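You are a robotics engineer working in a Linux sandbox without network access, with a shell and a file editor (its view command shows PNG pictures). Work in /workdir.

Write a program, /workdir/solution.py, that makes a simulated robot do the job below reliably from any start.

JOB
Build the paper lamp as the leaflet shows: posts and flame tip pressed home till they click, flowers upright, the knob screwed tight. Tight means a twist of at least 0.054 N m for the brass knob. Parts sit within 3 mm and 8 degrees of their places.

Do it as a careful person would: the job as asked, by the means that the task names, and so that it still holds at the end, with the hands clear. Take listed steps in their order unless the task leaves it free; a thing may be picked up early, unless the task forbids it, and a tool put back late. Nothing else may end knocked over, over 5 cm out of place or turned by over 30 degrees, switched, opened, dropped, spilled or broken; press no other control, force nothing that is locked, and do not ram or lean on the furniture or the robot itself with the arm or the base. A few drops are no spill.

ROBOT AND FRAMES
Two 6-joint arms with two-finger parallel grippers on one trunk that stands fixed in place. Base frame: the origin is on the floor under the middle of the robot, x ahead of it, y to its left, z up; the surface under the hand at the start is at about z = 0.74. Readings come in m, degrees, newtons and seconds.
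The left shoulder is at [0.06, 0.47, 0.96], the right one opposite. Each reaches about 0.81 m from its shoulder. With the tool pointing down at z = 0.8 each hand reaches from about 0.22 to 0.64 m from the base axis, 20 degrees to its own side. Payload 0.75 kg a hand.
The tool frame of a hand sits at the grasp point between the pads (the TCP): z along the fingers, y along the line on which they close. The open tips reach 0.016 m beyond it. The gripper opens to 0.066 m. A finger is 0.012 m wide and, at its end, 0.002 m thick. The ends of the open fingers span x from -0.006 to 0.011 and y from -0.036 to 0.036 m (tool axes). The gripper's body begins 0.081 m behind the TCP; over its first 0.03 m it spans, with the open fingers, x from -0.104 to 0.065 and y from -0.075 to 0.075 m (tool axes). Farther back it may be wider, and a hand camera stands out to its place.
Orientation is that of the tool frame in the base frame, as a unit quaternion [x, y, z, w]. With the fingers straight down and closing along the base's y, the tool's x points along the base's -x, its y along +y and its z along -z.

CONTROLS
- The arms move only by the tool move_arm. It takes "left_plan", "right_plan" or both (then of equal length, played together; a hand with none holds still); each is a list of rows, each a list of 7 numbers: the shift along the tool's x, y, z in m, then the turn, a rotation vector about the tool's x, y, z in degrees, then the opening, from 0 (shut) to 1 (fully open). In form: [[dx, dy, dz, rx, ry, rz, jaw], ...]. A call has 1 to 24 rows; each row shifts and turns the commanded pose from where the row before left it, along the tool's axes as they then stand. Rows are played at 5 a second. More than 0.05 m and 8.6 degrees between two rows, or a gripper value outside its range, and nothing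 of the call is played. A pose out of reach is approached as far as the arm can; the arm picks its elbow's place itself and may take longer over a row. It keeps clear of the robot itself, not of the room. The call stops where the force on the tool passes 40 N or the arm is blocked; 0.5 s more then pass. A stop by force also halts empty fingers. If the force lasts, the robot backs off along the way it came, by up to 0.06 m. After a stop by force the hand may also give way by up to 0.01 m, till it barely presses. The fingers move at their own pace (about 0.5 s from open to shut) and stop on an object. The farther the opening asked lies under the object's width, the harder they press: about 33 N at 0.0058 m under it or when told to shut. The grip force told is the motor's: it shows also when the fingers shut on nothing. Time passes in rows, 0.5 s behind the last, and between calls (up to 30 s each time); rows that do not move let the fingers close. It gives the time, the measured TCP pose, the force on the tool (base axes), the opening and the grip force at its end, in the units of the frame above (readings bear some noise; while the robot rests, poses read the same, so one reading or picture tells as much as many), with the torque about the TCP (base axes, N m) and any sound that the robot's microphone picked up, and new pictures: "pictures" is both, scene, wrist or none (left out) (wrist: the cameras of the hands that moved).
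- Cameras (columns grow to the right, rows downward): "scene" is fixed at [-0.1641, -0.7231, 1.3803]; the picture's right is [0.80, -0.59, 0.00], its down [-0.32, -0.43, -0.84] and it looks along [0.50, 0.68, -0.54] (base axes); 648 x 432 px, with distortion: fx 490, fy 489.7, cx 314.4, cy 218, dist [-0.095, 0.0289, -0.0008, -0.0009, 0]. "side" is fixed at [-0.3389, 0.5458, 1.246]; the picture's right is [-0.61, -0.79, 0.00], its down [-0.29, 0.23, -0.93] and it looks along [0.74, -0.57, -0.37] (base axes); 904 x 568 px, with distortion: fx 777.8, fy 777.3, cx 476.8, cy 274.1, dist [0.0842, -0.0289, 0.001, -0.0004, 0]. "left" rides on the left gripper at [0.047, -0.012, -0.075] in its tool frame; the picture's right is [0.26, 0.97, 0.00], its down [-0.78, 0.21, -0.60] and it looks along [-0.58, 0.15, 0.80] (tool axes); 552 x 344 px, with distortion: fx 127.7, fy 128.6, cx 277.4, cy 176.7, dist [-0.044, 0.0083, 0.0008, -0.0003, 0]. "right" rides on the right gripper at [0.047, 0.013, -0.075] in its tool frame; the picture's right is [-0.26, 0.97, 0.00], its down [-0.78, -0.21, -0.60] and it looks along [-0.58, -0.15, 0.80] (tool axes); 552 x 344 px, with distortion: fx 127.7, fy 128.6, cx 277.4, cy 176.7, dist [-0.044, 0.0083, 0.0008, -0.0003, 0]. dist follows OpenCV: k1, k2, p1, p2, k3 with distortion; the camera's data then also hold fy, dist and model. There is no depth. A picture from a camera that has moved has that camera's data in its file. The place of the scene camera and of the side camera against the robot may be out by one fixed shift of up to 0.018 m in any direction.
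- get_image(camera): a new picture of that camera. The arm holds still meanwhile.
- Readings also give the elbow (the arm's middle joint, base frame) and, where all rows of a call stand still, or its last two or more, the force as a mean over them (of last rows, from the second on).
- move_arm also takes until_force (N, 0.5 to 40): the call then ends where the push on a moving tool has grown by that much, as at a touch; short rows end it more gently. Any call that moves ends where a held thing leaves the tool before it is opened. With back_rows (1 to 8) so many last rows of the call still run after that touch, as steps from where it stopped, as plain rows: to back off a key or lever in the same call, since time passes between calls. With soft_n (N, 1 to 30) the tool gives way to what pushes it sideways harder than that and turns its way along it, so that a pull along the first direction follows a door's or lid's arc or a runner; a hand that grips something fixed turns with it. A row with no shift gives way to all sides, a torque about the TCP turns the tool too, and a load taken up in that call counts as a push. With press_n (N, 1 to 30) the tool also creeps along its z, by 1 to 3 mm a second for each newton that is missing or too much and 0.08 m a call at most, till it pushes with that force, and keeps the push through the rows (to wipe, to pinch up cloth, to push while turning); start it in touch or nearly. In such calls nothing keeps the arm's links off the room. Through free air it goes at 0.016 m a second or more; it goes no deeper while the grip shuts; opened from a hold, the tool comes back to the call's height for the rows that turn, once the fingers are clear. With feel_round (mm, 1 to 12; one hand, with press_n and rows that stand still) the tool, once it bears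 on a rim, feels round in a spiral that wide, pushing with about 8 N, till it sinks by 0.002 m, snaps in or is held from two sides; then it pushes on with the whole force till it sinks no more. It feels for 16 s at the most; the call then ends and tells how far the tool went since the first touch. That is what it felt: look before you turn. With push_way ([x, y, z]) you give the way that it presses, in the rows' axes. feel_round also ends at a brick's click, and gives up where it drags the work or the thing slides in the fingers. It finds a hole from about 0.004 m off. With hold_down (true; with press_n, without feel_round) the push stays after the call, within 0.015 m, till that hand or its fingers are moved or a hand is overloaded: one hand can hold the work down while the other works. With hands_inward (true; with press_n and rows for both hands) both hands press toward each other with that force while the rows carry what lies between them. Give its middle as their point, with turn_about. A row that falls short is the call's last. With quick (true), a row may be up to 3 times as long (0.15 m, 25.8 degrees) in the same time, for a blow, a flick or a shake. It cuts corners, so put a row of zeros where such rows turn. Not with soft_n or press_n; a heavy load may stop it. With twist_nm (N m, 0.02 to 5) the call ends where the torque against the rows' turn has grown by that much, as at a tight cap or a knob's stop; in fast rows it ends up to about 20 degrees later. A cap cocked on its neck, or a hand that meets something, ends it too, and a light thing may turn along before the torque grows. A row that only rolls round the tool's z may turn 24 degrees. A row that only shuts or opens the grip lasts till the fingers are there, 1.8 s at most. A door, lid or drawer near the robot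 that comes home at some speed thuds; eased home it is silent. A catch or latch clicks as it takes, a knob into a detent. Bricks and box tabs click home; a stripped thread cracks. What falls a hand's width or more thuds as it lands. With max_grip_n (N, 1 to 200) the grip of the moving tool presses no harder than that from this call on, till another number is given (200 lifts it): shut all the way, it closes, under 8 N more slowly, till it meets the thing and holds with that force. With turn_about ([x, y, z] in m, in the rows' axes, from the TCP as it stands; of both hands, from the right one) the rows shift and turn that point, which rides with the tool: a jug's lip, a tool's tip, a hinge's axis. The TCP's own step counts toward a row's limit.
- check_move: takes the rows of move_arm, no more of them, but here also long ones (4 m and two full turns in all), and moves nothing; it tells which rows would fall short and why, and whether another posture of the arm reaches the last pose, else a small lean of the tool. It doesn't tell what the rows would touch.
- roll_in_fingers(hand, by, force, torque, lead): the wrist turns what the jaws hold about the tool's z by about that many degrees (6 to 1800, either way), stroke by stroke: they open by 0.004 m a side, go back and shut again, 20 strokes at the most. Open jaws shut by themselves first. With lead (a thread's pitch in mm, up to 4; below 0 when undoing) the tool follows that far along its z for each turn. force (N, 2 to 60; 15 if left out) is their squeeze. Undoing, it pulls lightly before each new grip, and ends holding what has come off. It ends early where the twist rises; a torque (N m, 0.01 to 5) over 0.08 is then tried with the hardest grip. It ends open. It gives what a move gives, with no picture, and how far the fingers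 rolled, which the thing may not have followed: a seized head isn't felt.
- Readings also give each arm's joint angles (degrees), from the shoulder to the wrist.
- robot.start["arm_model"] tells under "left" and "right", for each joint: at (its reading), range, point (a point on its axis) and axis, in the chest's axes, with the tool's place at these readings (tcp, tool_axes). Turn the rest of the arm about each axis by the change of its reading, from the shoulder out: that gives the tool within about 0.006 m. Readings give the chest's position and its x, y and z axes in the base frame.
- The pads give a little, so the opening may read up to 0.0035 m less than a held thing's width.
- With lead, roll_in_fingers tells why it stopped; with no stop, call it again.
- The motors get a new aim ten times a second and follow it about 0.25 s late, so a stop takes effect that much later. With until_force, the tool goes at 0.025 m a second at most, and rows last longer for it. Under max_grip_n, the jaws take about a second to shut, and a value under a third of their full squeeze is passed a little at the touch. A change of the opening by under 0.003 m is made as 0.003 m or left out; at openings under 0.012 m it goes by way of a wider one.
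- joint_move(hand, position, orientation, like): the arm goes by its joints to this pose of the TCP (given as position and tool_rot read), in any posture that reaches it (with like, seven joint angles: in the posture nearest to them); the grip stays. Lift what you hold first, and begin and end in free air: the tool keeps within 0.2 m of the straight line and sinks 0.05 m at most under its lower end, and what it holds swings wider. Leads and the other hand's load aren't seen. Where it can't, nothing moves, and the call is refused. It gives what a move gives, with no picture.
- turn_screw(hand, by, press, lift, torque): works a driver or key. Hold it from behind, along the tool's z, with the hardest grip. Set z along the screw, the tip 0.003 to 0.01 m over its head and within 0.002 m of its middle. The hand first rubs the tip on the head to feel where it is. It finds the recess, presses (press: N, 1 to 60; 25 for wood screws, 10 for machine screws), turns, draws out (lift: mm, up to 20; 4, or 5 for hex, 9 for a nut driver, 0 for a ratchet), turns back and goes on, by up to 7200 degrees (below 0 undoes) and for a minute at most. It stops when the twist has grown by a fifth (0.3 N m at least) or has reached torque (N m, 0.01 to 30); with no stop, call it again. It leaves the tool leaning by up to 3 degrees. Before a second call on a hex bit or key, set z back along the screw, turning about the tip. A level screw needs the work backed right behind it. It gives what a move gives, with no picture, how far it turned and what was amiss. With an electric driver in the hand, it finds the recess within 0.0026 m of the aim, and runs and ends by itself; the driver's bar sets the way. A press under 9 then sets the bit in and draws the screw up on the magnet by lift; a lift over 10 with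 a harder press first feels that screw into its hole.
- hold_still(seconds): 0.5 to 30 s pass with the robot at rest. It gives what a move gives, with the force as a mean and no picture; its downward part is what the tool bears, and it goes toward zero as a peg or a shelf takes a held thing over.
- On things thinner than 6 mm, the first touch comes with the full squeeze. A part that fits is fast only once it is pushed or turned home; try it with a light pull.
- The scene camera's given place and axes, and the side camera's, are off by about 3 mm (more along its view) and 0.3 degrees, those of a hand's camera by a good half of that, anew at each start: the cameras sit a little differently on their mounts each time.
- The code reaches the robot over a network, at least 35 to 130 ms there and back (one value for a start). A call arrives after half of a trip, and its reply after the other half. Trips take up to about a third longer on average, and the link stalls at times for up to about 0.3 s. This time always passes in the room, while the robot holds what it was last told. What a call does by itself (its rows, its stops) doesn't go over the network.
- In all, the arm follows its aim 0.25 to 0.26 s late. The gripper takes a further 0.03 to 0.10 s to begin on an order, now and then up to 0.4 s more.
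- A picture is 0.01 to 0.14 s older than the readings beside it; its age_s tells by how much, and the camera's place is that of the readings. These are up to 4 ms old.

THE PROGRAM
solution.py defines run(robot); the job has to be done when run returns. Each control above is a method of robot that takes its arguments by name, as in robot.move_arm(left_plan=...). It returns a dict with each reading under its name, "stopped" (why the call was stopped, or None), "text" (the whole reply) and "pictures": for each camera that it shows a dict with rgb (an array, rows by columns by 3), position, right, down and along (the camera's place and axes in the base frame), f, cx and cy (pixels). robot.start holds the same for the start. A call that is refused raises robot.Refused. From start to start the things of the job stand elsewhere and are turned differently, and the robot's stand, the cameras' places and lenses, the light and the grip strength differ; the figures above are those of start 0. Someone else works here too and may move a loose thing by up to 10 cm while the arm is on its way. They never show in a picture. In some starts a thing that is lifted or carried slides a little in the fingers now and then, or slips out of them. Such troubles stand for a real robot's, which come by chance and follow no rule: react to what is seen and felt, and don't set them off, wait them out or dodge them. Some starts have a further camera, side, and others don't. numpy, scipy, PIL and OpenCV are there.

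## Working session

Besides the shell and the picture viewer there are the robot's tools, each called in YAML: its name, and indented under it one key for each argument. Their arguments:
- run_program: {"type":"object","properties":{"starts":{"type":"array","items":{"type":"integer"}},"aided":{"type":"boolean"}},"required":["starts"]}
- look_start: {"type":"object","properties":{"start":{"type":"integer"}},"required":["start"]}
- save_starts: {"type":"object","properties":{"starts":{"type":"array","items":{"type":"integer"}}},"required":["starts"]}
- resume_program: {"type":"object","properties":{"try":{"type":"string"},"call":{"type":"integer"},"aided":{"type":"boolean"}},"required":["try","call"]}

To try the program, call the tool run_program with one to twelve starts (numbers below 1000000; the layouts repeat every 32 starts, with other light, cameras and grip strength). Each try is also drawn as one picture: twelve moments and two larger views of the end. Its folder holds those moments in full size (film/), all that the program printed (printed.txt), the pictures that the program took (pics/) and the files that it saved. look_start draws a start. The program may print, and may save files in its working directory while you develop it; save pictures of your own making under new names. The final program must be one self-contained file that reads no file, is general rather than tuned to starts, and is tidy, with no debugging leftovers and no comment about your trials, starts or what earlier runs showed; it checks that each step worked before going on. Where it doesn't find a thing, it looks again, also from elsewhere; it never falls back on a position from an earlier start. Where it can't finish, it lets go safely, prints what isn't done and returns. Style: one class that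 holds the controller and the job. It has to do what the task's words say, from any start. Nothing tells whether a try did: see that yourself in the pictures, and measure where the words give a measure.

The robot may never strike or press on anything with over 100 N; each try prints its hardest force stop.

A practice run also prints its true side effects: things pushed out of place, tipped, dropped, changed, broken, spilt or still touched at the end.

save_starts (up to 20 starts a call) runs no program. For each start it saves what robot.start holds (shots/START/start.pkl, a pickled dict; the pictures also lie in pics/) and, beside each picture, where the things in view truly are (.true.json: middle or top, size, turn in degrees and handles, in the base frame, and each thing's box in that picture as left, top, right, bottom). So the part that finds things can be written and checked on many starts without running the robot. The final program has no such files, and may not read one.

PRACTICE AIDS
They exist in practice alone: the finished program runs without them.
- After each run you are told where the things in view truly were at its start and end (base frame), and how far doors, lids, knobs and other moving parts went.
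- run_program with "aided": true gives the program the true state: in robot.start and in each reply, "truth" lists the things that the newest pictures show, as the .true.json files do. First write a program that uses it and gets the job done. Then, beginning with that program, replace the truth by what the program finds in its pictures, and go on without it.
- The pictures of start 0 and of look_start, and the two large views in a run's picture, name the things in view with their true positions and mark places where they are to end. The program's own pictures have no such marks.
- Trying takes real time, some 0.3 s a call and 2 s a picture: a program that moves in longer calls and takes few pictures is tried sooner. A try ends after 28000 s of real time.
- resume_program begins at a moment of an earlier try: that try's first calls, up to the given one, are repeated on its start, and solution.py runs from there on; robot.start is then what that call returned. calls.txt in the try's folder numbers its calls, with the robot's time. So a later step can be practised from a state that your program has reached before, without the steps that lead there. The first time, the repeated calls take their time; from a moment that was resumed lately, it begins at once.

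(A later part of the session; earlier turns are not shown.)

run_program:
  starts: [26,167,200,205,210,215]

```text
start 26: the program ran to its end; ended at 1181 s after 884 calls; force stops 0; side effects: none; picture: runs/044_start26/film.png
truly, at the start (base frame, m): battery candle middle [0.444, -0.005, 0.773], turned -174.0 degrees; paper pane middle [0.585, 0.185, 0.815], turned 0.0 degrees; paper pane middle [0.585, 0.233, 0.815], turned 0.0 degrees; paper pane middle [0.585, 0.281, 0.815], turned 0.0 degrees; paper pane middle [0.585, 0.329, 0.815], turned 0.0 degrees; lattice lid middle [0.492, -0.313, 0.758], turned -179.0 degrees; flame tip middle [0.587, 0.395, 0.757], turned -175.0 degrees; grooved post middle [0.445, -0.139, 0.766], turned -141.0 degrees; grooved post middle [0.493, -0.139, 0.766], turned -141.0 degrees; grooved post middle [0.541, -0.139, 0.766], turned -141.0 degrees; grooved post middle [0.589, -0.139, 0.766], turned -141.0 degrees; brass knob middle [0.469, 0.072, 0.759], turned -71.0 degrees; lamp base middle [0.57, 0.05, 0.762], turned -90.0 degrees; grey craft board middle [0.535, 0.05, 0.758], turned -90.0 degrees; calculator clear button middle [0.691, 0.24, 0.756], slid to -0.0 (shut 0.0, open 0.002); calculator zero button middle [0.691, 0.213, 0.756], slid to -0.0 (shut 0.0, open 0.002)
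truly, at the end (base frame, m): battery candle middle [0.485, 0.009, 0.795], turned -136.0 degrees; paper pane middle [0.487, 0.06, 0.835], turned -1.0 degrees; paper pane middle [0.592, 0.227, 0.815], turned 0.0 degrees; paper pane middle [0.591, 0.274, 0.815], turned 0.0 degrees; paper pane middle [0.591, 0.322, 0.815], turned 0.0 degrees; lattice lid middle [0.494, -0.319, 0.758], turned -179.0 degrees; flame tip middle [0.486, 0.009, 0.83], turned 156.0 degrees; grooved post middle [0.435, -0.04, 0.834], turned 1.0 degrees; grooved post middle [0.537, 0.059, 0.834], turned 177.0 degrees; grooved post middle [0.535, -0.041, 0.834], turned 91.0 degrees; grooved post middle [0.437, 0.06, 0.834], turned 178.0 degrees; brass knob middle [0.458, 0.134, 0.76], turned 126.0 degrees; washers drawer middle [0.531, -0.654, 1.083], slid to 0.0 (shut 0.0, open 0.095); spares drawer middle [0.531, -0.654, 1.024], slid to 0.0 (shut 0.0, open 0.095); cells drawer middle [0.531, -0.654, 1.142], slid to -0.0 (shut 0.0, open 0.095)
truly, parts that move: calculator clear button slides from 0 (shut) to 2 (open) mm: -0 at the start, -0 to -0 on the way, -0 at the end; calculator zero button slides from 0 (shut) to 2 (open) mm: -0 at the start, -0 to -0 on the way, -0 at the end; top desk drawer slides from 0 (shut) to 364 (open) mm: 0 at the start, 0 to 0 on the way, 0 at the end; spares drawer slides from 0 (shut) to 95 (open) mm: 0 at the start, 0 to 0 on the way, 0 at the end; cash box left dial turns from 0 (shut) to 324 (open) degrees: 0 at the start, 0 to 0 on the way, 0 at the end; calculator plus button slides from 0 (shut) to 2 (open) mm: -0 at the start, -0 to -0 on the way, -0 at the end; washers drawer slides from 0 (shut) to 95 (open) mm: 0 at the start, 0 to 0 on the way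, 0 at the end; cells drawer slides from 0 (shut) to 95 (open) mm: -0 at the start, -0 to -0 on the way, -0 at the end
Trouble: the post 4 has slipped out of the fingers.
Trouble: the pane 2 has slipped out of the fingers.
Trouble: the left arm stopped: stopped in row 6 (left hand): the arm was blocked; the commanded pose is now the measured one.
Trouble: the pane 2 is not to be found.
Trouble: the pane 2 is not to be found.
Trouble: the pane 2 is not to be found.
Trouble: the pane 2 is not to be found.
GAVE UP the pane 2 is not to be found

start 167: the program ran to its end; ended at 1492 s after 1183 calls; force stops 0; side effects: none; picture: runs/044_start167/film.png
truly, at the start (base frame, m): battery candle middle [0.363, -0.031, 0.773], turned -81.0 degrees; paper pane middle [0.485, 0.135, 0.815], turned 0.0 degrees; paper pane middle [0.485, 0.183, 0.815], turned 0.0 degrees; paper pane middle [0.485, 0.231, 0.815], turned 0.0 degrees; paper pane middle [0.485, 0.279, 0.815], turned 0.0 degrees; lattice lid middle [0.494, -0.421, 0.758], turned 78.0 degrees; flame tip middle [0.384, 0.212, 0.757], turned 47.0 degrees; grooved post middle [0.345, -0.189, 0.766], turned -147.0 degrees; grooved post middle [0.393, -0.189, 0.766], turned -147.0 degrees; grooved post middle [0.441, -0.189, 0.766], turned -147.0 degrees; grooved post middle [0.489, -0.189, 0.766], turned -147.0 degrees; brass knob middle [0.316, 0.248, 0.759], turned -168.0 degrees; calculator clear button middle [0.591, 0.19, 0.756], slid to -0.0 (shut 0.0, open 0.002); grey craft board middle [0.435, 0.0, 0.758], turned -90.0 degrees; calculator zero button middle [0.591, 0.163, 0.756], slid to -0.0 (shut 0.0, open 0.002); lamp base middle [0.47, 0.0, 0.762], turned -90.0 degrees
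truly, at the end (base frame, m): battery candle middle [0.471, -0.001, 0.795], turned -121.0 degrees; paper pane middle [0.47, 0.051, 0.835], turned 0.0 degrees; paper pane middle [0.52, 0.001, 0.835], turned -90.0 degrees; paper pane middle [0.485, 0.233, 0.815], turned 0.0 degrees; paper pane middle [0.485, 0.279, 0.815], turned 0.0 degrees; lattice lid middle [0.494, -0.421, 0.758], turned 78.0 degrees; flame tip middle [0.47, 0.0, 0.83], turned -33.0 degrees; grooved post middle [0.42, -0.05, 0.834], turned 2.0 degrees; grooved post middle [0.52, 0.05, 0.834], turned 178.0 degrees; grooved post middle [0.42, 0.05, 0.834], turned 0.0 degrees; grooved post middle [0.52, -0.05, 0.834], turned 90.0 degrees; brass knob middle [0.316, 0.248, 0.759], turned -168.0 degrees; washers drawer middle [0.431, -0.704, 1.083], slid to 0.0 (shut 0.0, open 0.095); spares drawer middle [0.431, -0.704, 1.024], slid to 0.0 (shut 0.0, open 0.095); cells drawer middle [0.431, -0.704, 1.142], slid to -0.0 (shut 0.0, open 0.095); wind-up radio crank middle [0.504, 0.517, 0.839], turned to -0.0 degrees (shut 0.0, open 360.0)
truly, parts that move: calculator clear button slides from 0 (shut) to 2 (open) mm: -0 at the start, -0 to -0 on the way, -0 at the end; calculator zero button slides from 0 (shut) to 2 (open) mm: -0 at the start, -0 to -0 on the way, -0 at the end; calculator equals button slides from 0 (shut) to 2 (open) mm: -0 at the start, -0 to -0 on the way, -0 at the end; wind-up radio crank turns from 0 (shut) to 360 (open) degrees: -0 at the start, -0 to -0 on the way, -0 at the end; wind-up radio mode switch slides from 0 (shut) to 16 (open) mm: 0 at the start, 0 to 0 on the way, 0 at the end; calculator plus button slides from 0 (shut) to 2 (open) mm: -0 at the start, -0 to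 -0 on the way, -0 at the end; spares drawer slides from 0 (shut) to 95 (open) mm: 0 at the start, 0 to 0 on the way, 0 at the end; cash box left dial turns from 0 (shut) to 324 (open) degrees: 0 at the start, 0 to 0 on the way, 0 at the end
Trouble: the candle has slipped out of the fingers.
Trouble: the flame has slipped out of the fingers.
Trouble: the pane 3 has slipped out of the fingers.
Trouble: the pane 3 is not to be found.
Trouble: the pane 3 is not to be found.
Trouble: the pane 3 is not to be found.
Trouble: the pane 3 is not to be found.
Trouble: the pane 3 is not to be found.
GAVE UP the pane 3 is not to be found

start 200: the program ran to its end; ended at 1421 s after 1187 calls; force stops 1, the hardest at 41 N; side effects: none; picture: runs/044_start200/film.png
truly, at the start (base frame, m): battery candle middle [0.391, 0.033, 0.773], turned -105.0 degrees; paper pane middle [0.485, 0.035, 0.815], turned 0.0 degrees; paper pane middle [0.485, 0.083, 0.815], turned 0.0 degrees; paper pane middle [0.485, 0.131, 0.815], turned 0.0 degrees; paper pane middle [0.485, 0.179, 0.815], turned 0.0 degrees; lattice lid middle [0.378, -0.471, 0.758], turned 62.0 degrees; flame tip middle [0.323, -0.152, 0.757], turned 127.0 degrees; grooved post middle [0.345, -0.289, 0.766], turned -144.0 degrees; grooved post middle [0.393, -0.289, 0.766], turned -144.0 degrees; grooved post middle [0.441, -0.289, 0.766], turned -144.0 degrees; grooved post middle [0.489, -0.289, 0.766], turned -144.0 degrees; brass knob middle [0.302, 0.22, 0.751], turned -104.0 degrees; lamp base middle [0.47, -0.1, 0.762], turned -90.0 degrees; grey craft board middle [0.435, -0.1, 0.758], turned -90.0 degrees; lamp leaflet middle [0.669, -0.328, 0.873], turned -90.0 degrees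; calculator zero button middle [0.591, 0.064, 0.756], slid to -0.0 (shut 0.0, open 0.002)
truly, at the end (base frame, m): battery candle middle [0.474, -0.104, 0.795], turned -130.0 degrees; paper pane middle [0.49, 0.028, 0.815], turned 0.0 degrees; paper pane middle [0.489, 0.078, 0.815], turned 0.0 degrees; paper pane middle [0.489, 0.126, 0.815], turned 0.0 degrees; paper pane middle [0.489, 0.174, 0.815], turned 0.0 degrees; lattice lid middle [0.381, -0.475, 0.758], turned 62.0 degrees; flame tip middle [0.475, -0.104, 0.83], turned 152.0 degrees; grooved post middle [0.425, -0.154, 0.834], turned 91.0 degrees; grooved post middle [0.525, -0.054, 0.834], turned 1.0 degrees; grooved post middle [0.425, -0.054, 0.834], turned 0.0 degrees; grooved post middle [0.525, -0.154, 0.834], turned 88.0 degrees; brass knob middle [0.302, 0.22, 0.751], turned -104.0 degrees; wind-up radio middle [0.5, 0.457, 0.782], turned -91.0 degrees; washers drawer middle [0.431, -0.804, 1.083], slid to 0.0 (shut 0.0, open 0.095); spares drawer middle [0.431, -0.804, 1.024], slid to 0.0 (shut 0.0, open 0.095); cells drawer middle [0.431, -0.804, 1.142], slid to -0.0 (shut 0.0, open 0.095)
truly, parts that move: calculator zero button slides from 0 (shut) to 2 (open) mm: -0 at the start, -0 to -0 on the way, -0 at the end; calculator plus button slides from 0 (shut) to 2 (open) mm: -0 at the start, -0 to -0 on the way, -0 at the end; spares drawer slides from 0 (shut) to 95 (open) mm: 0 at the start, 0 to 0 on the way, 0 at the end; cash box left dial turns from 0 (shut) to 324 (open) degrees: 0 at the start, 0 to 0 on the way, 0 at the end; calculator equals button slides from 0 (shut) to 2 (open) mm: -0 at the start, -0 to -0 on the way, -0 at the end; washers drawer slides from 0 (shut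) to 95 (open) mm: 0 at the start, 0 to 0 on the way, 0 at the end; wind-up radio crank turns from 0 (shut) to 360 (open) degrees: -0 at the start, -0 to -0 on the way, -0 at the end; wind-up radio mode switch slides from 0 (shut) to 16 (open) mm: 0 at the start, 0 to 0 on the way, 0 at the end
Trouble: the flame has slipped out of the fingers.
Trouble: the flame does not find its peg.
Trouble: the flame does not find its peg.
Trouble: the post 2 has slipped out of the fingers.
Trouble: the post 4 has slipped out of the fingers.
Trouble: the post 3 has slipped out of the fingers.
Trouble: the pane 1 has slipped out of the fingers.
Trouble: the left arm stopped: stopped in row 10 (left hand): the force on the tool passed its limit at 41 N (the readings are from after the stop); the commanded pose is now the measured one.
Trouble: the pane 1 is not to be found.
Trouble: the pane 1 is not to be found.
Trouble: the pane 1 is not to be found.
Trouble: the pane 1 is not to be found.
GAVE UP the pane 1 is not to be found

start 205: the program ran to its end; ended at 1210 s after 941 calls; force stops 1, the hardest at 40 N; side effects: none; picture: runs/044_start205/film.png
truly, at the start (base frame, m): battery candle middle [0.401, -0.003, 0.773], turned -60.0 degrees; paper pane middle [0.535, 0.185, 0.815], turned 0.0 degrees; paper pane middle [0.535, 0.233, 0.815], turned 0.0 degrees; paper pane middle [0.535, 0.281, 0.815], turned 0.0 degrees; paper pane middle [0.535, 0.329, 0.815], turned 0.0 degrees; lattice lid middle [0.482, -0.368, 0.758], turned -64.0 degrees; flame tip middle [0.421, 0.085, 0.757], turned -50.0 degrees; grooved post middle [0.395, -0.139, 0.766], turned -145.0 degrees; grooved post middle [0.443, -0.139, 0.766], turned -145.0 degrees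; grooved post middle [0.491, -0.139, 0.766], turned -145.0 degrees; grooved post middle [0.539, -0.139, 0.766], turned -145.0 degrees; brass knob middle [0.438, 0.406, 0.759], turned -46.0 degrees; lamp base middle [0.52, 0.05, 0.762], turned -90.0 degrees; grey craft board middle [0.485, 0.05, 0.758], turned -90.0 degrees; lamp leaflet middle [0.729, -0.18, 0.873], turned -90.0 degrees; calculator zero button middle [0.641, 0.214, 0.756], slid to -0.0 (shut 0.0, open 0.002)
truly, at the end (base frame, m): battery candle middle [0.433, 0.048, 0.795], turned -81.0 degrees; paper pane middle [0.436, 0.098, 0.835], turned -4.0 degrees; paper pane middle [0.529, 0.231, 0.819], turned 0.0 degrees; paper pane middle [0.535, 0.281, 0.815], turned 0.0 degrees; paper pane middle [0.535, 0.329, 0.815], turned 0.0 degrees; lattice lid middle [0.482, -0.368, 0.758], turned -64.0 degrees; flame tip middle [0.434, 0.048, 0.83], turned -168.0 degrees; grooved post middle [0.48, -0.005, 0.834], turned 87.0 degrees; grooved post middle [0.38, 0.002, 0.834], turned -1.0 degrees; grooved post middle [0.487, 0.095, 0.834], turned 87.0 degrees; grooved post middle [0.387, 0.102, 0.834], turned 174.0 degrees; brass knob middle [0.438, 0.406, 0.759], turned -46.0 degrees; washers drawer middle [0.481, -0.654, 1.083], slid to 0.0 (shut 0.0, open 0.095); spares drawer middle [0.481, -0.654, 1.024], slid to 0.0 (shut 0.0, open 0.095); folded glasses middle [0.449, -0.56, 0.761], turned 27.0 degrees; bunch of keys middle [0.436, 0.585, 0.743], turned 13.0 degrees
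truly, parts that move: calculator zero button slides from 0 (shut) to 2 (open) mm: -0 at the start, -0 to -0 on the way, -0 at the end; spares drawer slides from 0 (shut) to 95 (open) mm: 0 at the start, 0 to 0 on the way, 0 at the end; cash box left dial turns from 0 (shut) to 324 (open) degrees: 0 at the start, 0 to 0 on the way, 0 at the end; calculator plus button slides from 0 (shut) to 2 (open) mm: -0 at the start, -0 to -0 on the way, -0 at the end; calculator equals button slides from 0 (shut) to 2 (open) mm: -0 at the start, -0 to -0 on the way, -0 at the end; wind-up radio crank turns from 0 (shut) to 360 (open) degrees: -0 at the start, -0 to -0 on the way, -0 at the end; wind-up radio mode switch slides from 0 (shut) to 16 (open) mm: 0 at the start, 0 to 0 on the way, 0 at the end; calculator clear button slides from 0 (shut) to 2 (open) mm: -0 at the start, -0 to -0 on the way, -0 at the end
Trouble: the flame has slipped out of the fingers.
Trouble: the post 1 has slipped out of the fingers.
Trouble: the post 4 has slipped out of the fingers.
Trouble: the pane 2 has slipped out of the fingers.
Trouble: the left arm stopped: stopped in row 21 (left hand): the force on the tool passed its limit at 40 N (the readings are from after the stop); the commanded pose is now the measured one.
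Trouble: the pane 2 is not to be found.
Trouble: the pane 2 is not to be found.
Trouble: the pane 2 is not to be found.
Trouble: the pane 2 is not to be found.
GAVE UP the pane 2 is not to be found

start 210: the program ran to its end; ended at 1344 s after 1057 calls; force stops 0; side effects: none; picture: runs/044_start210/film.png
truly, at the start (base frame, m): battery candle middle [0.351, -0.006, 0.773], turned -14.0 degrees; paper pane middle [0.485, 0.085, 0.815], turned 0.0 degrees; paper pane middle [0.485, 0.133, 0.815], turned 0.0 degrees; paper pane middle [0.485, 0.181, 0.815], turned 0.0 degrees; paper pane middle [0.485, 0.229, 0.815], turned 0.0 degrees; lattice lid middle [0.478, -0.449, 0.758], turned -14.0 degrees; flame tip middle [0.297, -0.007, 0.748], turned -141.0 degrees; grooved post middle [0.345, -0.239, 0.766], turned -149.0 degrees; grooved post middle [0.393, -0.239, 0.766], turned -149.0 degrees; grooved post middle [0.441, -0.239, 0.766], turned -149.0 degrees; grooved post middle [0.489, -0.239, 0.766], turned -149.0 degrees; brass knob middle [0.395, 0.213, 0.759], turned -124.0 degrees; battery tester test button middle [0.615, 0.834, 0.76], slid to -0.0 (shut 0.0, open 0.002); rechargeable battery middle [0.625, 0.716, 0.747], turned 84.0 degrees; rechargeable battery middle [0.625, 0.692, 0.747], turned -92.0 degrees; wind-up radio crank middle [0.515, 0.488, 0.839], turned to -0.0 degrees (shut 0.0, open 360.0)
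truly, at the end (base frame, m): battery candle middle [0.47, -0.049, 0.795], turned -94.0 degrees; paper pane middle [0.471, 0.001, 0.835], turned 0.0 degrees; paper pane middle [0.521, -0.05, 0.835], turned -90.0 degrees; paper pane middle [0.484, 0.183, 0.815], turned 0.0 degrees; paper pane middle [0.485, 0.229, 0.815], turned 0.0 degrees; lattice lid middle [0.478, -0.449, 0.758], turned -14.0 degrees; flame tip middle [0.471, -0.049, 0.83], turned -129.0 degrees; grooved post middle [0.42, -0.1, 0.834], turned 91.0 degrees; grooved post middle [0.52, 0.0, 0.834], turned 92.0 degrees; grooved post middle [0.52, -0.1, 0.834], turned 92.0 degrees; grooved post middle [0.42, 0.0, 0.834], turned 3.0 degrees; brass knob middle [0.395, 0.213, 0.759], turned -124.0 degrees; bunch of keys middle [0.379, 0.511, 0.743], turned 3.0 degrees; wind-up radio crank middle [0.515, 0.488, 0.839], turned to -0.0 degrees (shut 0.0, open 360.0); wind-up radio mode switch middle [0.479, 0.492, 0.771], slid to 0.0 (shut 0.0, open 0.016); washers drawer middle [0.431, -0.754, 1.083], slid to 0.0 (shut 0.0, open 0.095)
truly, parts that move: battery tester test button slides from 0 (shut) to 2 (open) mm: -0 at the start, -0 to -0 on the way, -0 at the end; wind-up radio crank turns from 0 (shut) to 360 (open) degrees: -0 at the start, -0 to -0 on the way, -0 at the end; wind-up radio mode switch slides from 0 (shut) to 16 (open) mm: 0 at the start, 0 to 0 on the way, 0 at the end; spares drawer slides from 0 (shut) to 95 (open) mm: 0 at the start, 0 to 0 on the way, -0 at the end; top desk drawer slides from 0 (shut) to 364 (open) mm: 0 at the start, 0 to 0 on the way, 0 at the end; calculator three button slides from 0 (shut) to 2 (open) mm: -0 at the start, -0 to -0 on the way, -0 at the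 end; calculator plus button slides from 0 (shut) to 2 (open) mm: -0 at the start, -0 to -0 on the way, -0 at the end; calculator equals button slides from 0 (shut) to 2 (open) mm: -0 at the start, -0 to -0 on the way, -0 at the end
Trouble: the flame has slipped out of the fingers.
Trouble: the post 2 has slipped out of the fingers.
Trouble: the post 3 has slipped out of the fingers.
Trouble: the pane 3 has slipped out of the fingers.
Trouble: the pane 3 is not to be found.
Trouble: the pane 3 is not to be found.
Trouble: the pane 3 is not to be found.
Trouble: the pane 3 is not to be found.
Trouble: the pane 3 is not to be found.
GAVE UP the pane 3 is not to be found

start 215: the program ran to its end; ended at 1439 s after 1077 calls; force stops 3, the hardest at 48 N; side effects: none; picture: runs/044_start215/film.png
truly, at the start (base frame, m): battery candle middle [0.413, -0.021, 0.773], turned -57.0 degrees; paper pane middle [0.535, 0.085, 0.815], turned 0.0 degrees; paper pane middle [0.535, 0.133, 0.815], turned 0.0 degrees; paper pane middle [0.535, 0.181, 0.815], turned 0.0 degrees; paper pane middle [0.535, 0.229, 0.815], turned 0.0 degrees; lattice lid middle [0.529, -0.433, 0.758], turned 136.0 degrees; flame tip middle [0.391, 0.201, 0.757], turned 138.0 degrees; grooved post middle [0.395, -0.239, 0.766], turned -151.0 degrees; grooved post middle [0.443, -0.239, 0.766], turned -151.0 degrees; grooved post middle [0.491, -0.239, 0.766], turned -151.0 degrees; grooved post middle [0.539, -0.239, 0.766], turned -151.0 degrees; brass knob middle [0.525, 0.301, 0.759], turned 38.0 degrees; lamp base middle [0.52, -0.05, 0.762], turned -90.0 degrees; grey craft board middle [0.485, -0.05, 0.758], turned -90.0 degrees; wind-up radio crank middle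 [0.548, 0.473, 0.839], turned to -0.0 degrees (shut 0.0, open 360.0); calculator clear button middle [0.641, 0.14, 0.756], slid to -0.0 (shut 0.0, open 0.002)
truly, at the end (base frame, m): battery candle middle [0.448, -0.095, 0.795], turned -97.0 degrees; paper pane middle [0.445, -0.046, 0.835], turned -177.0 degrees; paper pane middle [0.498, -0.092, 0.835], turned -87.0 degrees; paper pane middle [0.451, -0.145, 0.835], turned -176.0 degrees; paper pane middle [0.556, 0.183, 0.819], turned 0.0 degrees; lattice lid middle [0.541, -0.478, 0.758], turned 135.0 degrees; flame tip middle [0.448, -0.095, 0.83], turned -128.0 degrees; grooved post middle [0.401, -0.149, 0.834], turned 95.0 degrees; grooved post middle [0.494, -0.043, 0.834], turned 6.0 degrees; grooved post middle [0.501, -0.142, 0.834], turned 95.0 degrees; grooved post middle [0.394, -0.049, 0.834], turned 6.0 degrees; brass knob middle [0.54, 0.257, 0.759], turned 38.0 degrees; bunch of keys middle [0.412, 0.543, 0.743], turned -5.0 degrees; wind-up radio crank middle [0.548, 0.473, 0.839], turned to -0.0 degrees (shut 0.0, open 360.0); wind-up radio mode switch middle [0.513, 0.481, 0.771], slid to 0.0 (shut 0.0, open 0.016); washers drawer middle [0.481, -0.754, 1.083], slid to 0.0 (shut 0.0, open 0.095)
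truly, parts that move: wind-up radio crank turns from 0 (shut) to 360 (open) degrees: -0 at the start, -0 to -0 on the way, -0 at the end; calculator clear button slides from 0 (shut) to 2 (open) mm: -0 at the start, -0 to -0 on the way, -0 at the end; right pencil drawer slides from 0 (shut) to 300 (open) mm: 0 at the start, 0 to 0 on the way, 0 at the end; calculator plus button slides from 0 (shut) to 2 (open) mm: -0 at the start, -0 to -0 on the way, -0 at the end; spares drawer slides from 0 (shut) to 95 (open) mm: 0 at the start, 0 to 0 on the way, 0 at the end; wind-up radio mode switch slides from 0 (shut) to 16 (open) mm: 0 at the start, 0 to 0 on the way, 0 at the end; washers drawer slides from 0 (shut) to 95 (open) mm: 0 at the start, 0 to 0 on the way, 0 at the end; calculator zero button slides from 0 (shut) to 2 (open) mm: -0 at the start, -0 to -0 on the way, -0 at the end
Trouble: the candle has slipped out of the fingers.
Trouble: the post 1 has slipped out of the fingers.
Trouble: the post 4 has slipped out of the fingers.
Trouble: the pane 4 has slipped out of the fingers.
Trouble: the left arm stopped: stopped in row 20 (left hand): the force on the tool passed its limit at 45 N (the readings are from after the stop); the commanded pose is now the measured one.
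Trouble: the left arm stopped: stopped in row 4 (left hand): the arm was blocked (hand on something outside); the commanded pose is now the measured one.
Trouble: the left arm stopped: stopped in row 16 (left hand): the force on the tool passed its limit at 48 N (the readings are from after the stop); the commanded pose is now the measured one.
Trouble: the left arm stopped: stopped in row 2 (left hand): the force on the tool passed its limit at 40 N (the readings are from after the stop); the commanded pose is now the measured one.
Trouble: the pane 4 is not to be found.
GAVE UP the pane 4 is not to be found
```

```bash
cd /workdir && for r in runs/044*; do echo $r; grep -A9 "INJECT drop pane" $r/log.txt | grep -E "INJECT|look|confirm" | cut -c1-100| sed 's/  */ /g'; done; grep -h "confirm post" runs/044*/log.txt | cut -c16-100
```

```text
runs/044_start167
[ 650.9 #524] INJECT drop pane 3 16
[ 659.2 #530] look 117 left sure [ 0.34 -0.41 -0.11 0.14 0.12 0.07]
[ 662.2 #533] look 118 left sure [ 0.28 -0.07 -0.16 0.18 -0.11 -0.00]
[ 665.2 #536] look 119 left sure [ 0.13 0.16 -0.21 0.04 -0.10 -0.01]
[ 665.2 #536] confirm pane 3 0.79 0.0751 [-0.20 -5.24 -2.51]
[ 669.7 #539] look 120 left sure [-0.09 -0.21 0.01 -0.13 -0.06 0.01]
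[ 673.3 #542] look 121 left sure [ 0.64 -0.42 0.02 0.19 -0.11 0.02]
[ 676.5 #545] look 122 left sure [ 0.47 0.33 -0.09 0.02 -0.02 -0.04]
runs/044_start200
[ 711.0 #641] INJECT drop pane 1 13
[ 719.3 #647] look 140 left sure [-0.09 -0.28 -0.43 0.06 -0.06 -0.00]
[ 723.2 #650] look 141 left sure [ 0.31 -0.14 -0.34 0.12 -0.03 -0.07]
[ 725.6 #653] look 142 left sure [-0.04 0.25 -0.81 0.03 0.05 -0.01]
[ 725.6 #653] confirm pane 1 0.66 0.19 [ 0.44 0.08 -0.71]
[ 731.5 #657] look 143 left sure [-3.46 4.80 0.08 0.08 0.36 0.11]
runs/044_start205
[ 541.3 #440] INJECT drop pane 2 18
[ 548.6 #446] look 101 left sure [ 0.26 -0.37 0.13 -0.04 0.13 -0.02]
[ 551.3 #449] look 102 left sure [ 0.28 -0.47 0.14 0.05 -0.03 -0.10]
[ 554.3 #452] look 103 left sure [-0.09 -0.03 -0.64 -0.04 -0.16 -0.10]
[ 554.3 #452] confirm pane 2 0.84 0.18 [ 3.46 -0.32 4.58]
[ 558.1 #455] look 104 left sure [ 0.07 -0.35 0.03 0.00 -0.03 0.03]
[ 560.4 #458] look 105 left sure [-0.14 -0.28 -0.49 -0.07 -0.13 -0.07]
runs/044_start210
[ 649.8 #505] INJECT drop pane 3 19
[ 657.7 #511] look 115 left sure [ 0.01 0.08 0.10 0.00 0.12 -0.01]
[ 661.2 #514] look 116 left sure [ 0.80 -0.06 0.67 0.11 -0.00 0.11]
[ 663.9 #517] look 117 left sure [ 0.03 0.09 -0.08 0.13 0.04 0.01]
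[ 663.9 #517] confirm pane 3 0.84 0.13 [-0.54 -2.40 0.07]
[ 667.7 #520] look 118 left sure [ 0.23 -0.17 0.25 0.01 0.01 0.02]
[ 672.1 #523] look 119 left sure [-0.02 0.41 -0.17 0.16 -0.00 0.23]
[ 675.0 #526] look 120 left sure [ 0.18 0.17 -0.23 0.15 -0.04 -0.02]
runs/044_start215
[ 825.8 #665] INJECT drop pane 4 29
[ 832.6 #671] look 152 left sure [-0.05 -0.66 0.45 -0.27 -0.04 0.03]
[ 835.6 #674] look 153 left sure [-0.91 -0.09 -0.01 0.05 -0.07 0.02]
[ 842.9 #679] look 154 left sure [ 0.39 -1.07 -0.08 -0.12 -0.03 -0.14]
[ 842.9 #679] confirm pane 4 0.87 -0.036 [ 1.35 -0.64 -0.52]
[ 847.5 #682] look 155 left sure [-0.35 -0.92 0.21 0.14 0.05 0.03]
[ 852.6 #685] look 156 left sure [-1.47 0.50 0.25 -0.12 -0.09 -0.01]
[ 856.5 #688] look 157 left sure [ 5.98 2.16 0.60 0.55 -0.66 1.26]
runs/044_start26
[ 615.1 #480] INJECT drop pane 2 28
[ 623.6 #486] look 109 left sure [ 0.49 -0.59 0.59 -0.13 0.21 0.08]
[ 628.1 #489] look 110 left sure [-0.11 -0.07 0.04 -0.01 -0.10 -0.01]
[ 632.1 #492] look 111 left sure [-0.37 -0.04 0.25 -0.11 -0.12 -0.03]
[ 632.1 #492] confirm pane 2 0.75 -0.0112 [ 3.78 1.58 -1.14]
[ 636.5 #494] look 112 left sure [-0.32 -0.02 0.52 -0.10 -0.02 0.02]
[ 640.0 #497] look 113 left sure [ 9.34 3.53 0.64 0.90 -1.02 0.00]
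  confirm post 2 0.74 0.84 [ 4.66 -0.15  0.07]
  confirm post 4 0.74 0.85 [-2.35  0.97 -0.69]
  confirm post 3 0.74 0.8 [-2.06  0.29 -0.16]
  confirm post 1 0.78 0.81 [-7.43 -0.31  0.10]
  confirm post 4 0.74 0.86 [ 2.16  0.69  0.14]
  confirm post 2 0.75 0.83 [-5.64 -0.28  0.48]
  confirm post 3 0.76 0.85 [-6.53 -1.05  0.02]
  confirm post 1 0.71 0.81 [-4.27  0.29 -0.12]
  confirm post 4 0.76 0.84 [-0.29  0.29 -0.29]
  confirm post 4 0.77 0.83 [-1.59  1.67 -0.17]
```

```bash
cd /workdir && wc -l src/*.py && cat src/80_handle.py
```

```text
    52 src/10_head.py
   123 src/20_geom.py
   149 src/30_camera.py
   253 src/40_shape.py
    81 src/50_parts.py
   140 src/55_find.py
    52 src/57_holds.py
   295 src/60_arm.py
   117 src/70_see.py
   371 src/80_handle.py
   447 src/82_insert.py
   217 src/85_job.py
    11 src/90_run.py
  2308 total

    # Finding parts.

    def nearest_arm(self, point):
        return min(self.arms, key=lambda arm: self.span(arm, point) + (arm.held is not None))

    @staticmethod
    def span(arm, point):
        return norm((point - SHOULDER[arm.side] - arm.errors[12:])[:2])

    def close_views(self, point, count=2, span=0.13):
        arm, views = self.nearest_arm(point), []
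        self.make_room(arm)
        for _ in range(count):
            view = self.inspect(arm, point, span, views)
            views += [view] if view else []
        return views

    def make_room(self, arm):
        if self.other(arm).held is None:
            self.park(self.other(arm))

    def confirm(self, thing):
        """Looks closely where a part is thought to lie; True, and its pose made exact, where it is there."""
        size = norm(thing.shape.high - thing.shape.low)
        views = self.close_views(middle_of(thing), 2 + (kind_of(thing) in PASSING), 0.11 + 0.4 * size)
        if not views:
            return False
        lean = 2 if is_large(thing) else 8
        fit = fit_part(views, thing, 0.003, lean)
        if fit.quality * fit.contrast < 0.3 or fit.quality < 0.85:
            near = [each for each in sightings(views, thing, 2)
                    if norm(apply(each.pose, thing.shape.middle) - middle_of(thing)) < 0.05]
            fit = max([fit, *near], key=lambda each: (each.quality + 0.05 * (each is fit)) * each.contrast)
        fit = fit_part(views, copy_at(thing, fit.pose), 0.002, lean)
        note("confirm", thing.name, fit.quality, fit.contrast, 1e3 * (fit.pose[:3, 3] - thing.pose[:3, 3]))
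        if fit.quality < 0.52 or fit.contrast < 0.2:
            return False
        thing.pose, thing.sure = fit.pose, True
        return True

    def search(self, near):
        """Ever more views: round a point, then over the whole board, from near and from farther off."""
        if near is not None:
            yield self.close_views([*near[:2], MAT_Z], 3, 0.2)
        for span, arm in itertools.product((0.2, 0.27), [arm for arm in self.arms if arm.held is None]):
            self.make_room(arm)
            views = []
            for point in SURVEY[arm.side]:
                views += filter(None, [self.inspect(arm, [*point, MAT_Z], span, views[-1:])])
            yield views

    def find(self, thing):
        """Makes sure of where a loose part lies."""
        if thing.pose is not None and self.confirm(thing):
            return
        near, thing.pose = None if thing.pose is None else middle_of(thing), None
        for views in self.search(near):
            for fit in sightings(views, thing)[:2]:
                note("sighting", thing.name, fit.quality, fit.contrast, 1e3 * apply(fit.pose, thing.shape.middle))
                thing.pose = fit.pose
                if fit.quality * fit.contrast > 0.12 and self.confirm(thing):
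                    return
                thing.pose = None
        raise Stuck("the %s is not to be found" % thing.name)

    # Planning how to take and place.

    def stance(self, arm, thing, way, place, grasp, rise, ignore=()):
        """The easiest way for an arm to have this hold on a part at a place, with room to come, go and rise."""
        found = []
        for spin in way.spins:
            tool = place @ spin @ grasp
            path = self.easy_path(arm, [shifted(tool, Z * rise), tool, tool @ pose(-Z * 0.04)])
            if path:
                ease = min(self.comfort(q) for q in path)
                found.append(Record(cost=max(0, 22 - ease) ** 2 / 200 + 0.1 * (abs(path[1][5]) + abs(path[1][3])),
                                    arm=arm, way=way, spin=spin, grasp=grasp, path=path))
        best = None
        for each in sorted(found, key=lambda each: each.cost):
            if best is None or each.cost < best.cost:
                gap = self.clearance(arm, each.path, way.opening, [thing, *ignore], alone=True).min()
                each.cost += max(0, 0.006 - gap) * 150
                if gap > 0 and (best is None or each.cost < best.cost):
                    best = each
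        return best

    def stances(self, thing, way, place, rise, ignore=()):
        """The stances of both arms for each hold, best first."""
        found = []
        for arm, (dislike, grasp) in itertools.product(self.arms, way.holds):
            stance = self.stance(arm, thing, way, place, grasp, rise, ignore)
            if stance:
                stance.cost += dislike / 2
                found.append(stance)
        return sorted(found, key=lambda each: each.cost)

    @staticmethod
    def best(choices, thing):
        if not choices:
            raise Stuck("the %s is out of reach" % thing.name)
        return choices[0]

    @staticmethod
    def pair(takes, places):
        """The best stances in which one arm both takes a part and places it, or None."""
        pairs = [Record(cost=take.cost + place.cost, take=take, place=place) for take in takes for place in places
                 if take.arm is place.arm and take.grasp is place.grasp]
        return min(pairs, key=lambda each: each.cost, default=None)

    def at_seat(self, thing, seat):
        way = HANDLING[kind_of(thing)]
        return self.stances(thing, way, shifted(self.lamp[0].pose @ seat, Z * way.free), way.rim + 0.02 - way.free)

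    def at_rest(self, thing, ways=HANDLING):
        way = ways.get(kind_of(thing))
        return self.stances(thing, way, thing.pose, way.lift) if way else []

    def route(self, thing, seat):
        """The best way to bring a part to its seat, with one hand or from hand to hand, or None."""
        places = self.at_seat(thing, seat)
        routes = [self.pair(self.at_rest(thing), places)]
        for take in self.at_rest(thing, PASSING):
            routes += [Record(cost=take.cost + place.cost + (4 if place.arm is take.arm else 0.7), take=take, place=place)
                       for place in places]
        return min(filter(None, routes), key=lambda each: each.cost, default=None)

    @staticmethod
    def gap_round(thing, place, others):
        """The gap that a part at this place would leave to the others."""
        points = apply(place, thing.shape.skin)
        return min(distance(other.shape, apply(inverse(other.pose), points)).min()
                   for other in others if other.pose is not None and other is not thing)

    def free_places(self, thing, rests=None):
        """Poses in which a part can be put down on the mat, clear of all else, the nearest first."""
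        spots = [np.array([x, y]) for x in (-0.115, -0.065, -0.005) for y in np.arange(-0.39, 0.4, 0.06)]
        for spot in sorted(spots, key=lambda spot: norm(spot - middle_of(thing)[:2])):
            for rest in rests or LOOKS[kind_of(thing)].steady:
                place = resting(thing.shape, rest, spot)
                if self.gap_round(thing, place, [self.board, *self.things]) > 0.02:
                    yield place

    def takes(self, thing):
        return self.at_rest(thing)[:4] + self.at_rest(thing, ENDWISE)

    def stopover(self, thing, takes, places):
        """A way to take a part to a free place, or None; if possible one that leads on to one of the placing stances."""
        def there(stances):
            return list(filter(None, (self.stance(each.arm, thing, each.way, place, each.grasp, each.way.lift)
                                      for each in stances)))

        best = None
        for count, place in enumerate(self.free_places(thing) if takes and places else []):
            second = self.pair(there(places[:3]), places)
            onward = second.cost if second else 10 + 30 * self.span(places[0].arm, place[:3, 3])
            first = self.pair(takes, there(takes)) if best is None or onward < best.total else None
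            if first and (best is None or onward + first.place.cost < best.total):
                best = Record(**vars(first), goal=place, onward=onward, total=onward + first.place.cost)
            if best and best.total < 1.3 + 0.006 * count:
                break
        return best

    # Taking and letting go.

    def take(self, thing, stance, freedom=None, pivot=None):
        """Grips a part, after a last look at it from just above."""
        arm, way = stance.arm, stance.way
        arm.way = way
        self.set_opening(arm, way.opening)
        self.travel(arm, stance.path[2])
        view, fast = self.look(arm), self.built_in(thing)
        if fast:
            self.see_lamp([view])
        if freedom is None:
            freedom, pivot = leeway((0.003, 0.003, 0.0005), *((0.4, 2) if is_large(thing) else (1.5, 7))), middle_of(thing)
        fit = fit_edges([view], [thing], freedom, pivot)
        note("take", thing.name, fit.quality, fit.count, 1e3 * (apply(fit.pose, thing.shape.middle) - middle_of(thing)))
        thing.sure = False
        if fit.quality > 0.45:
            thing.pose = fit.pose
        elif not fast:
            raise Stuck("the %s is not where it was" % thing.name)
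        tool = thing.pose @ stance.spin @ stance.grasp
        self.glide(arm, tool @ pose(-Z * 0.015))
        self.glide(arm, tool, 0.008)
        self.settle(arm, tool, 0.0015, 3, (0, 0, 0.012))
        self.set_opening(arm, 0.0)
        note("gripped", arm.width, 1e3 * twist_between(tool, self.tool(arm))[:3])
        if not way.width - 0.0045 < arm.width < way.width + 0.003 or arm.width < 0.0004:
            self.let_go(arm)
            raise Stuck("the fingers did not get hold of the %s" % thing.name)
        thing.pose = thing.pose @ stance.spin
        grip = inverse(self.tool(arm)) @ thing.pose
        grip[1, 3] -= apply(grip, apply(stance.grasp, (0.004, 0, 0.012)))[1]
        arm.held, arm.grip, arm.taken, arm.source, arm.gauge, arm.awry = thing, grip, grip, thing.pose, arm.width, False
        self.expect_load(arm)

    @staticmethod
    def expect_load(arm):
        slope = jacobian(arm.side, arm.q, SHOULDER[arm.side]) @ (jacobian(arm.side, arm.q)[2] / STIFFNESS)
        arm.doubt = arm.doubt + np.outer(slope, slope) * 0.5 ** 2

    def rise(self, arm, height):
        self.glide(arm, shifted(self.tool(arm), Z * height), 0.012)

    def relax(self, arm):
        self.follow(arm, [arm.q], free=False)

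    def let_go(self, arm):
        """Opens the fingers and draws them back as far as the arm reaches."""
        self.relax(arm)
        arm.held = None
        self.set_opening(arm, arm.way.opening, max_grip_n=200)
        self.expect_load(arm)
        path = (self.solve(arm, self.tool(arm) @ pose(-Z * back)) for back in (0.01, 0.02, 0.03, 0.04))
        self.follow(arm, list(itertools.takewhile(lambda q: q is not None, path)))

    def see_slide(self, arm, view):
        """Measures how far the held part has slid and swung between the pads, in a view of the other hand's camera."""
        tool, fits = self.tool(arm), []
        pads, freedom = apply(tool, PADS), leeway((0.003, 0, 0.003), (0, 3), 0, tool[:3, :3])
        for swing in (0, 10, -10, 20, -20, 30, -30, 40, -40):
            guess = tool @ pose(PADS, turn(Y * rad(swing))) @ pose(-PADS) @ arm.taken
            fits.append(fit_edges([view], [copy_at(arm.held, guess)], freedom, pads))
            if fits[-1].quality > 0.8:
                break
        best = max(fits, key=lambda fit: fit.quality * fit.count)
        note("swing", best.quality, best.count, (twist_between(np.eye(4), inverse(tool @ arm.taken) @ best.pose) * [1e3, 0, 1e3, 0, 57.3, 0])[::2])
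        if best.quality > 0.62 and abs(unit(view.pose[:3, 3] - middle_of(arm.held)) @ tool[:3, 1]) > 0.4:
            arm.taken = inverse(tool) @ best.pose

    def see_grip(self, arm, views):
        """Measures how the held part sits in the fingers: as it was taken, unless it has clearly slid."""
        thing, tool = arm.held, self.tool(arm)
        thing.pose, pads = tool @ arm.taken, apply(tool, PADS)
        slack = len(views)
        near = fit_edges(views, [thing], slack * leeway((0.0004, 0.0003, 0.0004), (0.4, 0.6), 0.4, tool[:3, :3]), pads)
        wide = near if near.quality > 0.75 else fit_edges(
            views, [thing], leeway((0.003, 0.0005, 0.003), (1, 4), 1, tool[:3, :3]), pads)
        slid = wide.quality > max(0.5, near.quality + 0.22)
        fit = wide if slid else near
        note("grip", near.quality, wide.quality, "SLID" * slid, 1e3 * (inverse(thing.pose) @ fit.pose)[:3, 3])
        arm.grip = inverse(tool) @ fit.pose if fit.quality > 0.35 else arm.taken
        arm.taken = arm.grip if slid or len(views) > 1 else arm.taken
        self.carry_along(arm)
        return fit

    def lift_clear(self, arm):
        for _ in range(8):
            if self.clearance(arm, [arm.q])[0] < 0.008:
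                self.rise(arm, 0.02)

    def pick_up(self, thing, stance):
        self.make_room(stance.arm)
        self.take(thing, stance)
        self.rise(stance.arm, stance.way.lift)
        if self.gap_round(thing, thing.pose, self.lamp) < 0.003:
            self.lift_clear(stance.arm)
        self.see_grip(stance.arm, [self.look(stance.arm)])

    def show(self, giver):
        """Holds a part upright in front of the robot, where the other hand's camera sees how it sits in the fingers."""
        thing, taker = giver.held, self.other(giver)
        meeting = pose(giver.errors[12:] + [0.27, 0, 0.94], turn(Z * MIRROR[giver.side] * np.pi / 2))
        self.park(taker)
        self.travel(giver, self.through(giver, [meeting @ inverse(giver.grip)])[0])
        views = [self.look(giver)]
        self.set_opening(taker, FULL_OPENING)
        views += filter(None, [self.inspect(taker, apply(thing.pose, Z * 0.09), 0.15, (), thing.pose[:3, 1])])
        if len(views) > 1:
            self.see_slide(giver, views[1])
        self.see_grip(giver, views)

    def hand_over(self, giver, choices):
        """The other hand takes the part from the far side, with the first of these ways and holds that has room."""
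        thing, taker, spin = giver.held, self.other(giver), pose((0, 0, 0), turn(Z * np.pi))
        self.show(giver)
        stances, giver.held = [], None
        try:
            for way, grasp in choices:
                path = [self.solve(taker, thing.pose @ spin @ grasp @ pose(-Z * back)) for back in (0, 0.02, 0.04)]
                if all(q is not None for q in path) and self.clearance(taker, path, way.opening, [thing]).min() > 0.002:
                    stances.append(Record(arm=taker, way=way, spin=spin, grasp=grasp, path=path))
            freedom = leeway((0.0007, 0.003, 0.0007), (1, 0.3), 2, thing.pose[:3, :3])
            self.take(thing, self.best(stances, thing), freedom, apply(self.tool(giver), PADS))
        finally:
            giver.held = None if taker.held else thing
        self.let_go(giver)
        self.park(giver)
        self.see_grip(taker, [self.look(taker)])

    def relay(self, thing, route):
        """Moves a part to another place on the mat."""
        note("relay", thing.name, 1e3 * route.goal[:3, 3], route.cost, route.onward)
        self.pick_up(thing, route.take)
        self.put_down(route.take.arm, route.goal @ route.place.spin)
        self.find(thing)

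    def ways_out(self, thing):
        """Straight slides that take a part past all else to where it can be gripped, the shortest first."""
        others = [self.board, *self.things]
        for length, angle in itertools.product((0.04, 0.08, 0.12), rad(np.arange(0, 360, 15))):
            move = length * np.array([np.cos(angle), np.sin(angle), 0])
            gaps = [self.gap_round(thing, shifted(thing.pose, move * part), others) for part in np.linspace(0, 1, 9)]
            on_mat = (np.abs(middle_of(thing)[:2] + move[:2] - MAT_MIDDLE) < MAT_HALF - 0.02).all()
            if on_mat and min(gaps) > min(gaps[0], 0.003) - 0.001 and gaps[-1] > 0.02:
                yield move

    def raking(self, thing, move):
        """The easiest way to draw a part along a move, or None: the shut fingertips behind it, else a fork on its far end."""
        way, found = unit(move), []
        extent = ((middle_of(thing) - apply(thing.pose, thing.shape.skin)) @ way).max()
        spots = [(0.008, 0.004, 0.0), (0.024, 0.004, 0.0), (0.014, 0.009, 0.0)]
        spots += [(beyond, 0.007, 0.006) for beyond in (0.012, 0.007, 0.002, -0.003, -0.008)]
        for beyond, height, opening in spots:
            tips = np.append((middle_of(thing) - way * (extent + beyond))[:2], MAT_Z + height)
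            beside = tips + np.outer([0, 0.002, -0.002, 0.004, -0.004], np.cross(Z, way))
            tips = beside[np.minimum(distance(BOARD, beside), 0.0125).argmax()]
            for arm, azimuth, tilt, roll in itertools.product(self.arms, range(-90, 91, 6), range(0, 61, 3 if opening else 6),
                                                              (0, -15, 15)):
                tool = tool_pose(tips, azimuth, tilt) @ pose((0, 0, 0), turn(Z * rad(roll))) @ pose([-0.009, 0, -0.016])
                tools = [shifted(tool, (move + way * max(0, beyond)) * part) for part in np.linspace(0, 1, 13)]
                path = self.easy_path(arm, [shifted(tool, Z * 0.025), *tools[::2]])
                if path:
                    gap = min(self.clearance(arm, path[:1 if opening else 2], opening, alone=True).min(),
                              self.clearance(arm, path, opening, [thing], alone=True).min())
                    if gap > 0:
                        cost = (tilt + abs(roll)) / 200 - 200 * min(gap, 0.003)
                        found.append(Record(cost=cost, arm=arm, start=path[0], tools=tools, opening=opening))
            if found:
                return min(found, key=lambda each: each.cost)
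        return None

    def rake(self, thing):
        """Draws a part out of a spot where no fingers fit round it; where they bear on it, they do so lightly."""
        moves = ((move, self.raking(thing, move)) for move in itertools.islice(self.ways_out(thing), 8))
        move, stroke = self.best(list(itertools.islice((each for each in moves if each[1]), 1)), thing)
        arm, tools = stroke.arm, stroke.tools
        note("rake", 1e3 * move, arm.side, stroke.cost, stroke.opening)
        self.make_room(arm)
        self.set_opening(arm, stroke.opening)
        self.travel(arm, stroke.start)
        self.look(arm)
        self.settle(arm, shifted(tools[0], Z * 0.02), 0.0012)
        for tool in tools[:1] * 5 + tools[1:]:
            self.glide(arm, shifted(tool, Z * max(0, self.tool(arm)[2, 3] - tool[2, 3] - 0.004)), 0.003, free=False)
            note("raked", 1e3 * twist_between(tool, self.tool(arm))[:3], arm.width)
        thing.pose, thing.sure = shifted(thing.pose, move), False
        self.rise(arm, 0.04)
        self.set_opening(arm, FULL_OPENING / 2)
        self.find(thing)

    def put_aside(self, arm):
        """Sets the held part down at the nearest free place that the hand can get to; a pane goes back into the rack."""
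        thing = arm.held
        slots = [slot for slot in SLOTS if self.gap_round(thing, slot, self.things) > 0.01]
        for place in [*slots, *self.free_places(thing, [np.eye(3)])] if kind_of(thing) == "pane" else self.free_places(thing):
            stance = self.stance(arm, thing, arm.way, place, inverse(arm.grip), arm.way.lift)
            if stance:
                return self.put_down(arm, place @ stance.spin)
        raise Stuck("there is no place to put the %s down" % thing.name)

    def put_down(self, arm, place):
        """Sets the held part down gently."""
        self.travel(arm, self.through(arm, [shifted(place, Z * arm.way.lift) @ inverse(arm.grip)])[0])
        self.see_grip(arm, [self.look(arm)])
        self.glide(arm, shifted(place, Z * 0.008) @ inverse(arm.grip), 0.008)
        self.creep(arm, [shifted(place, Z * height) @ inverse(arm.grip) for height in np.linspace(0.008, -0.002, 5)], False)
        self.let_go(arm)
```

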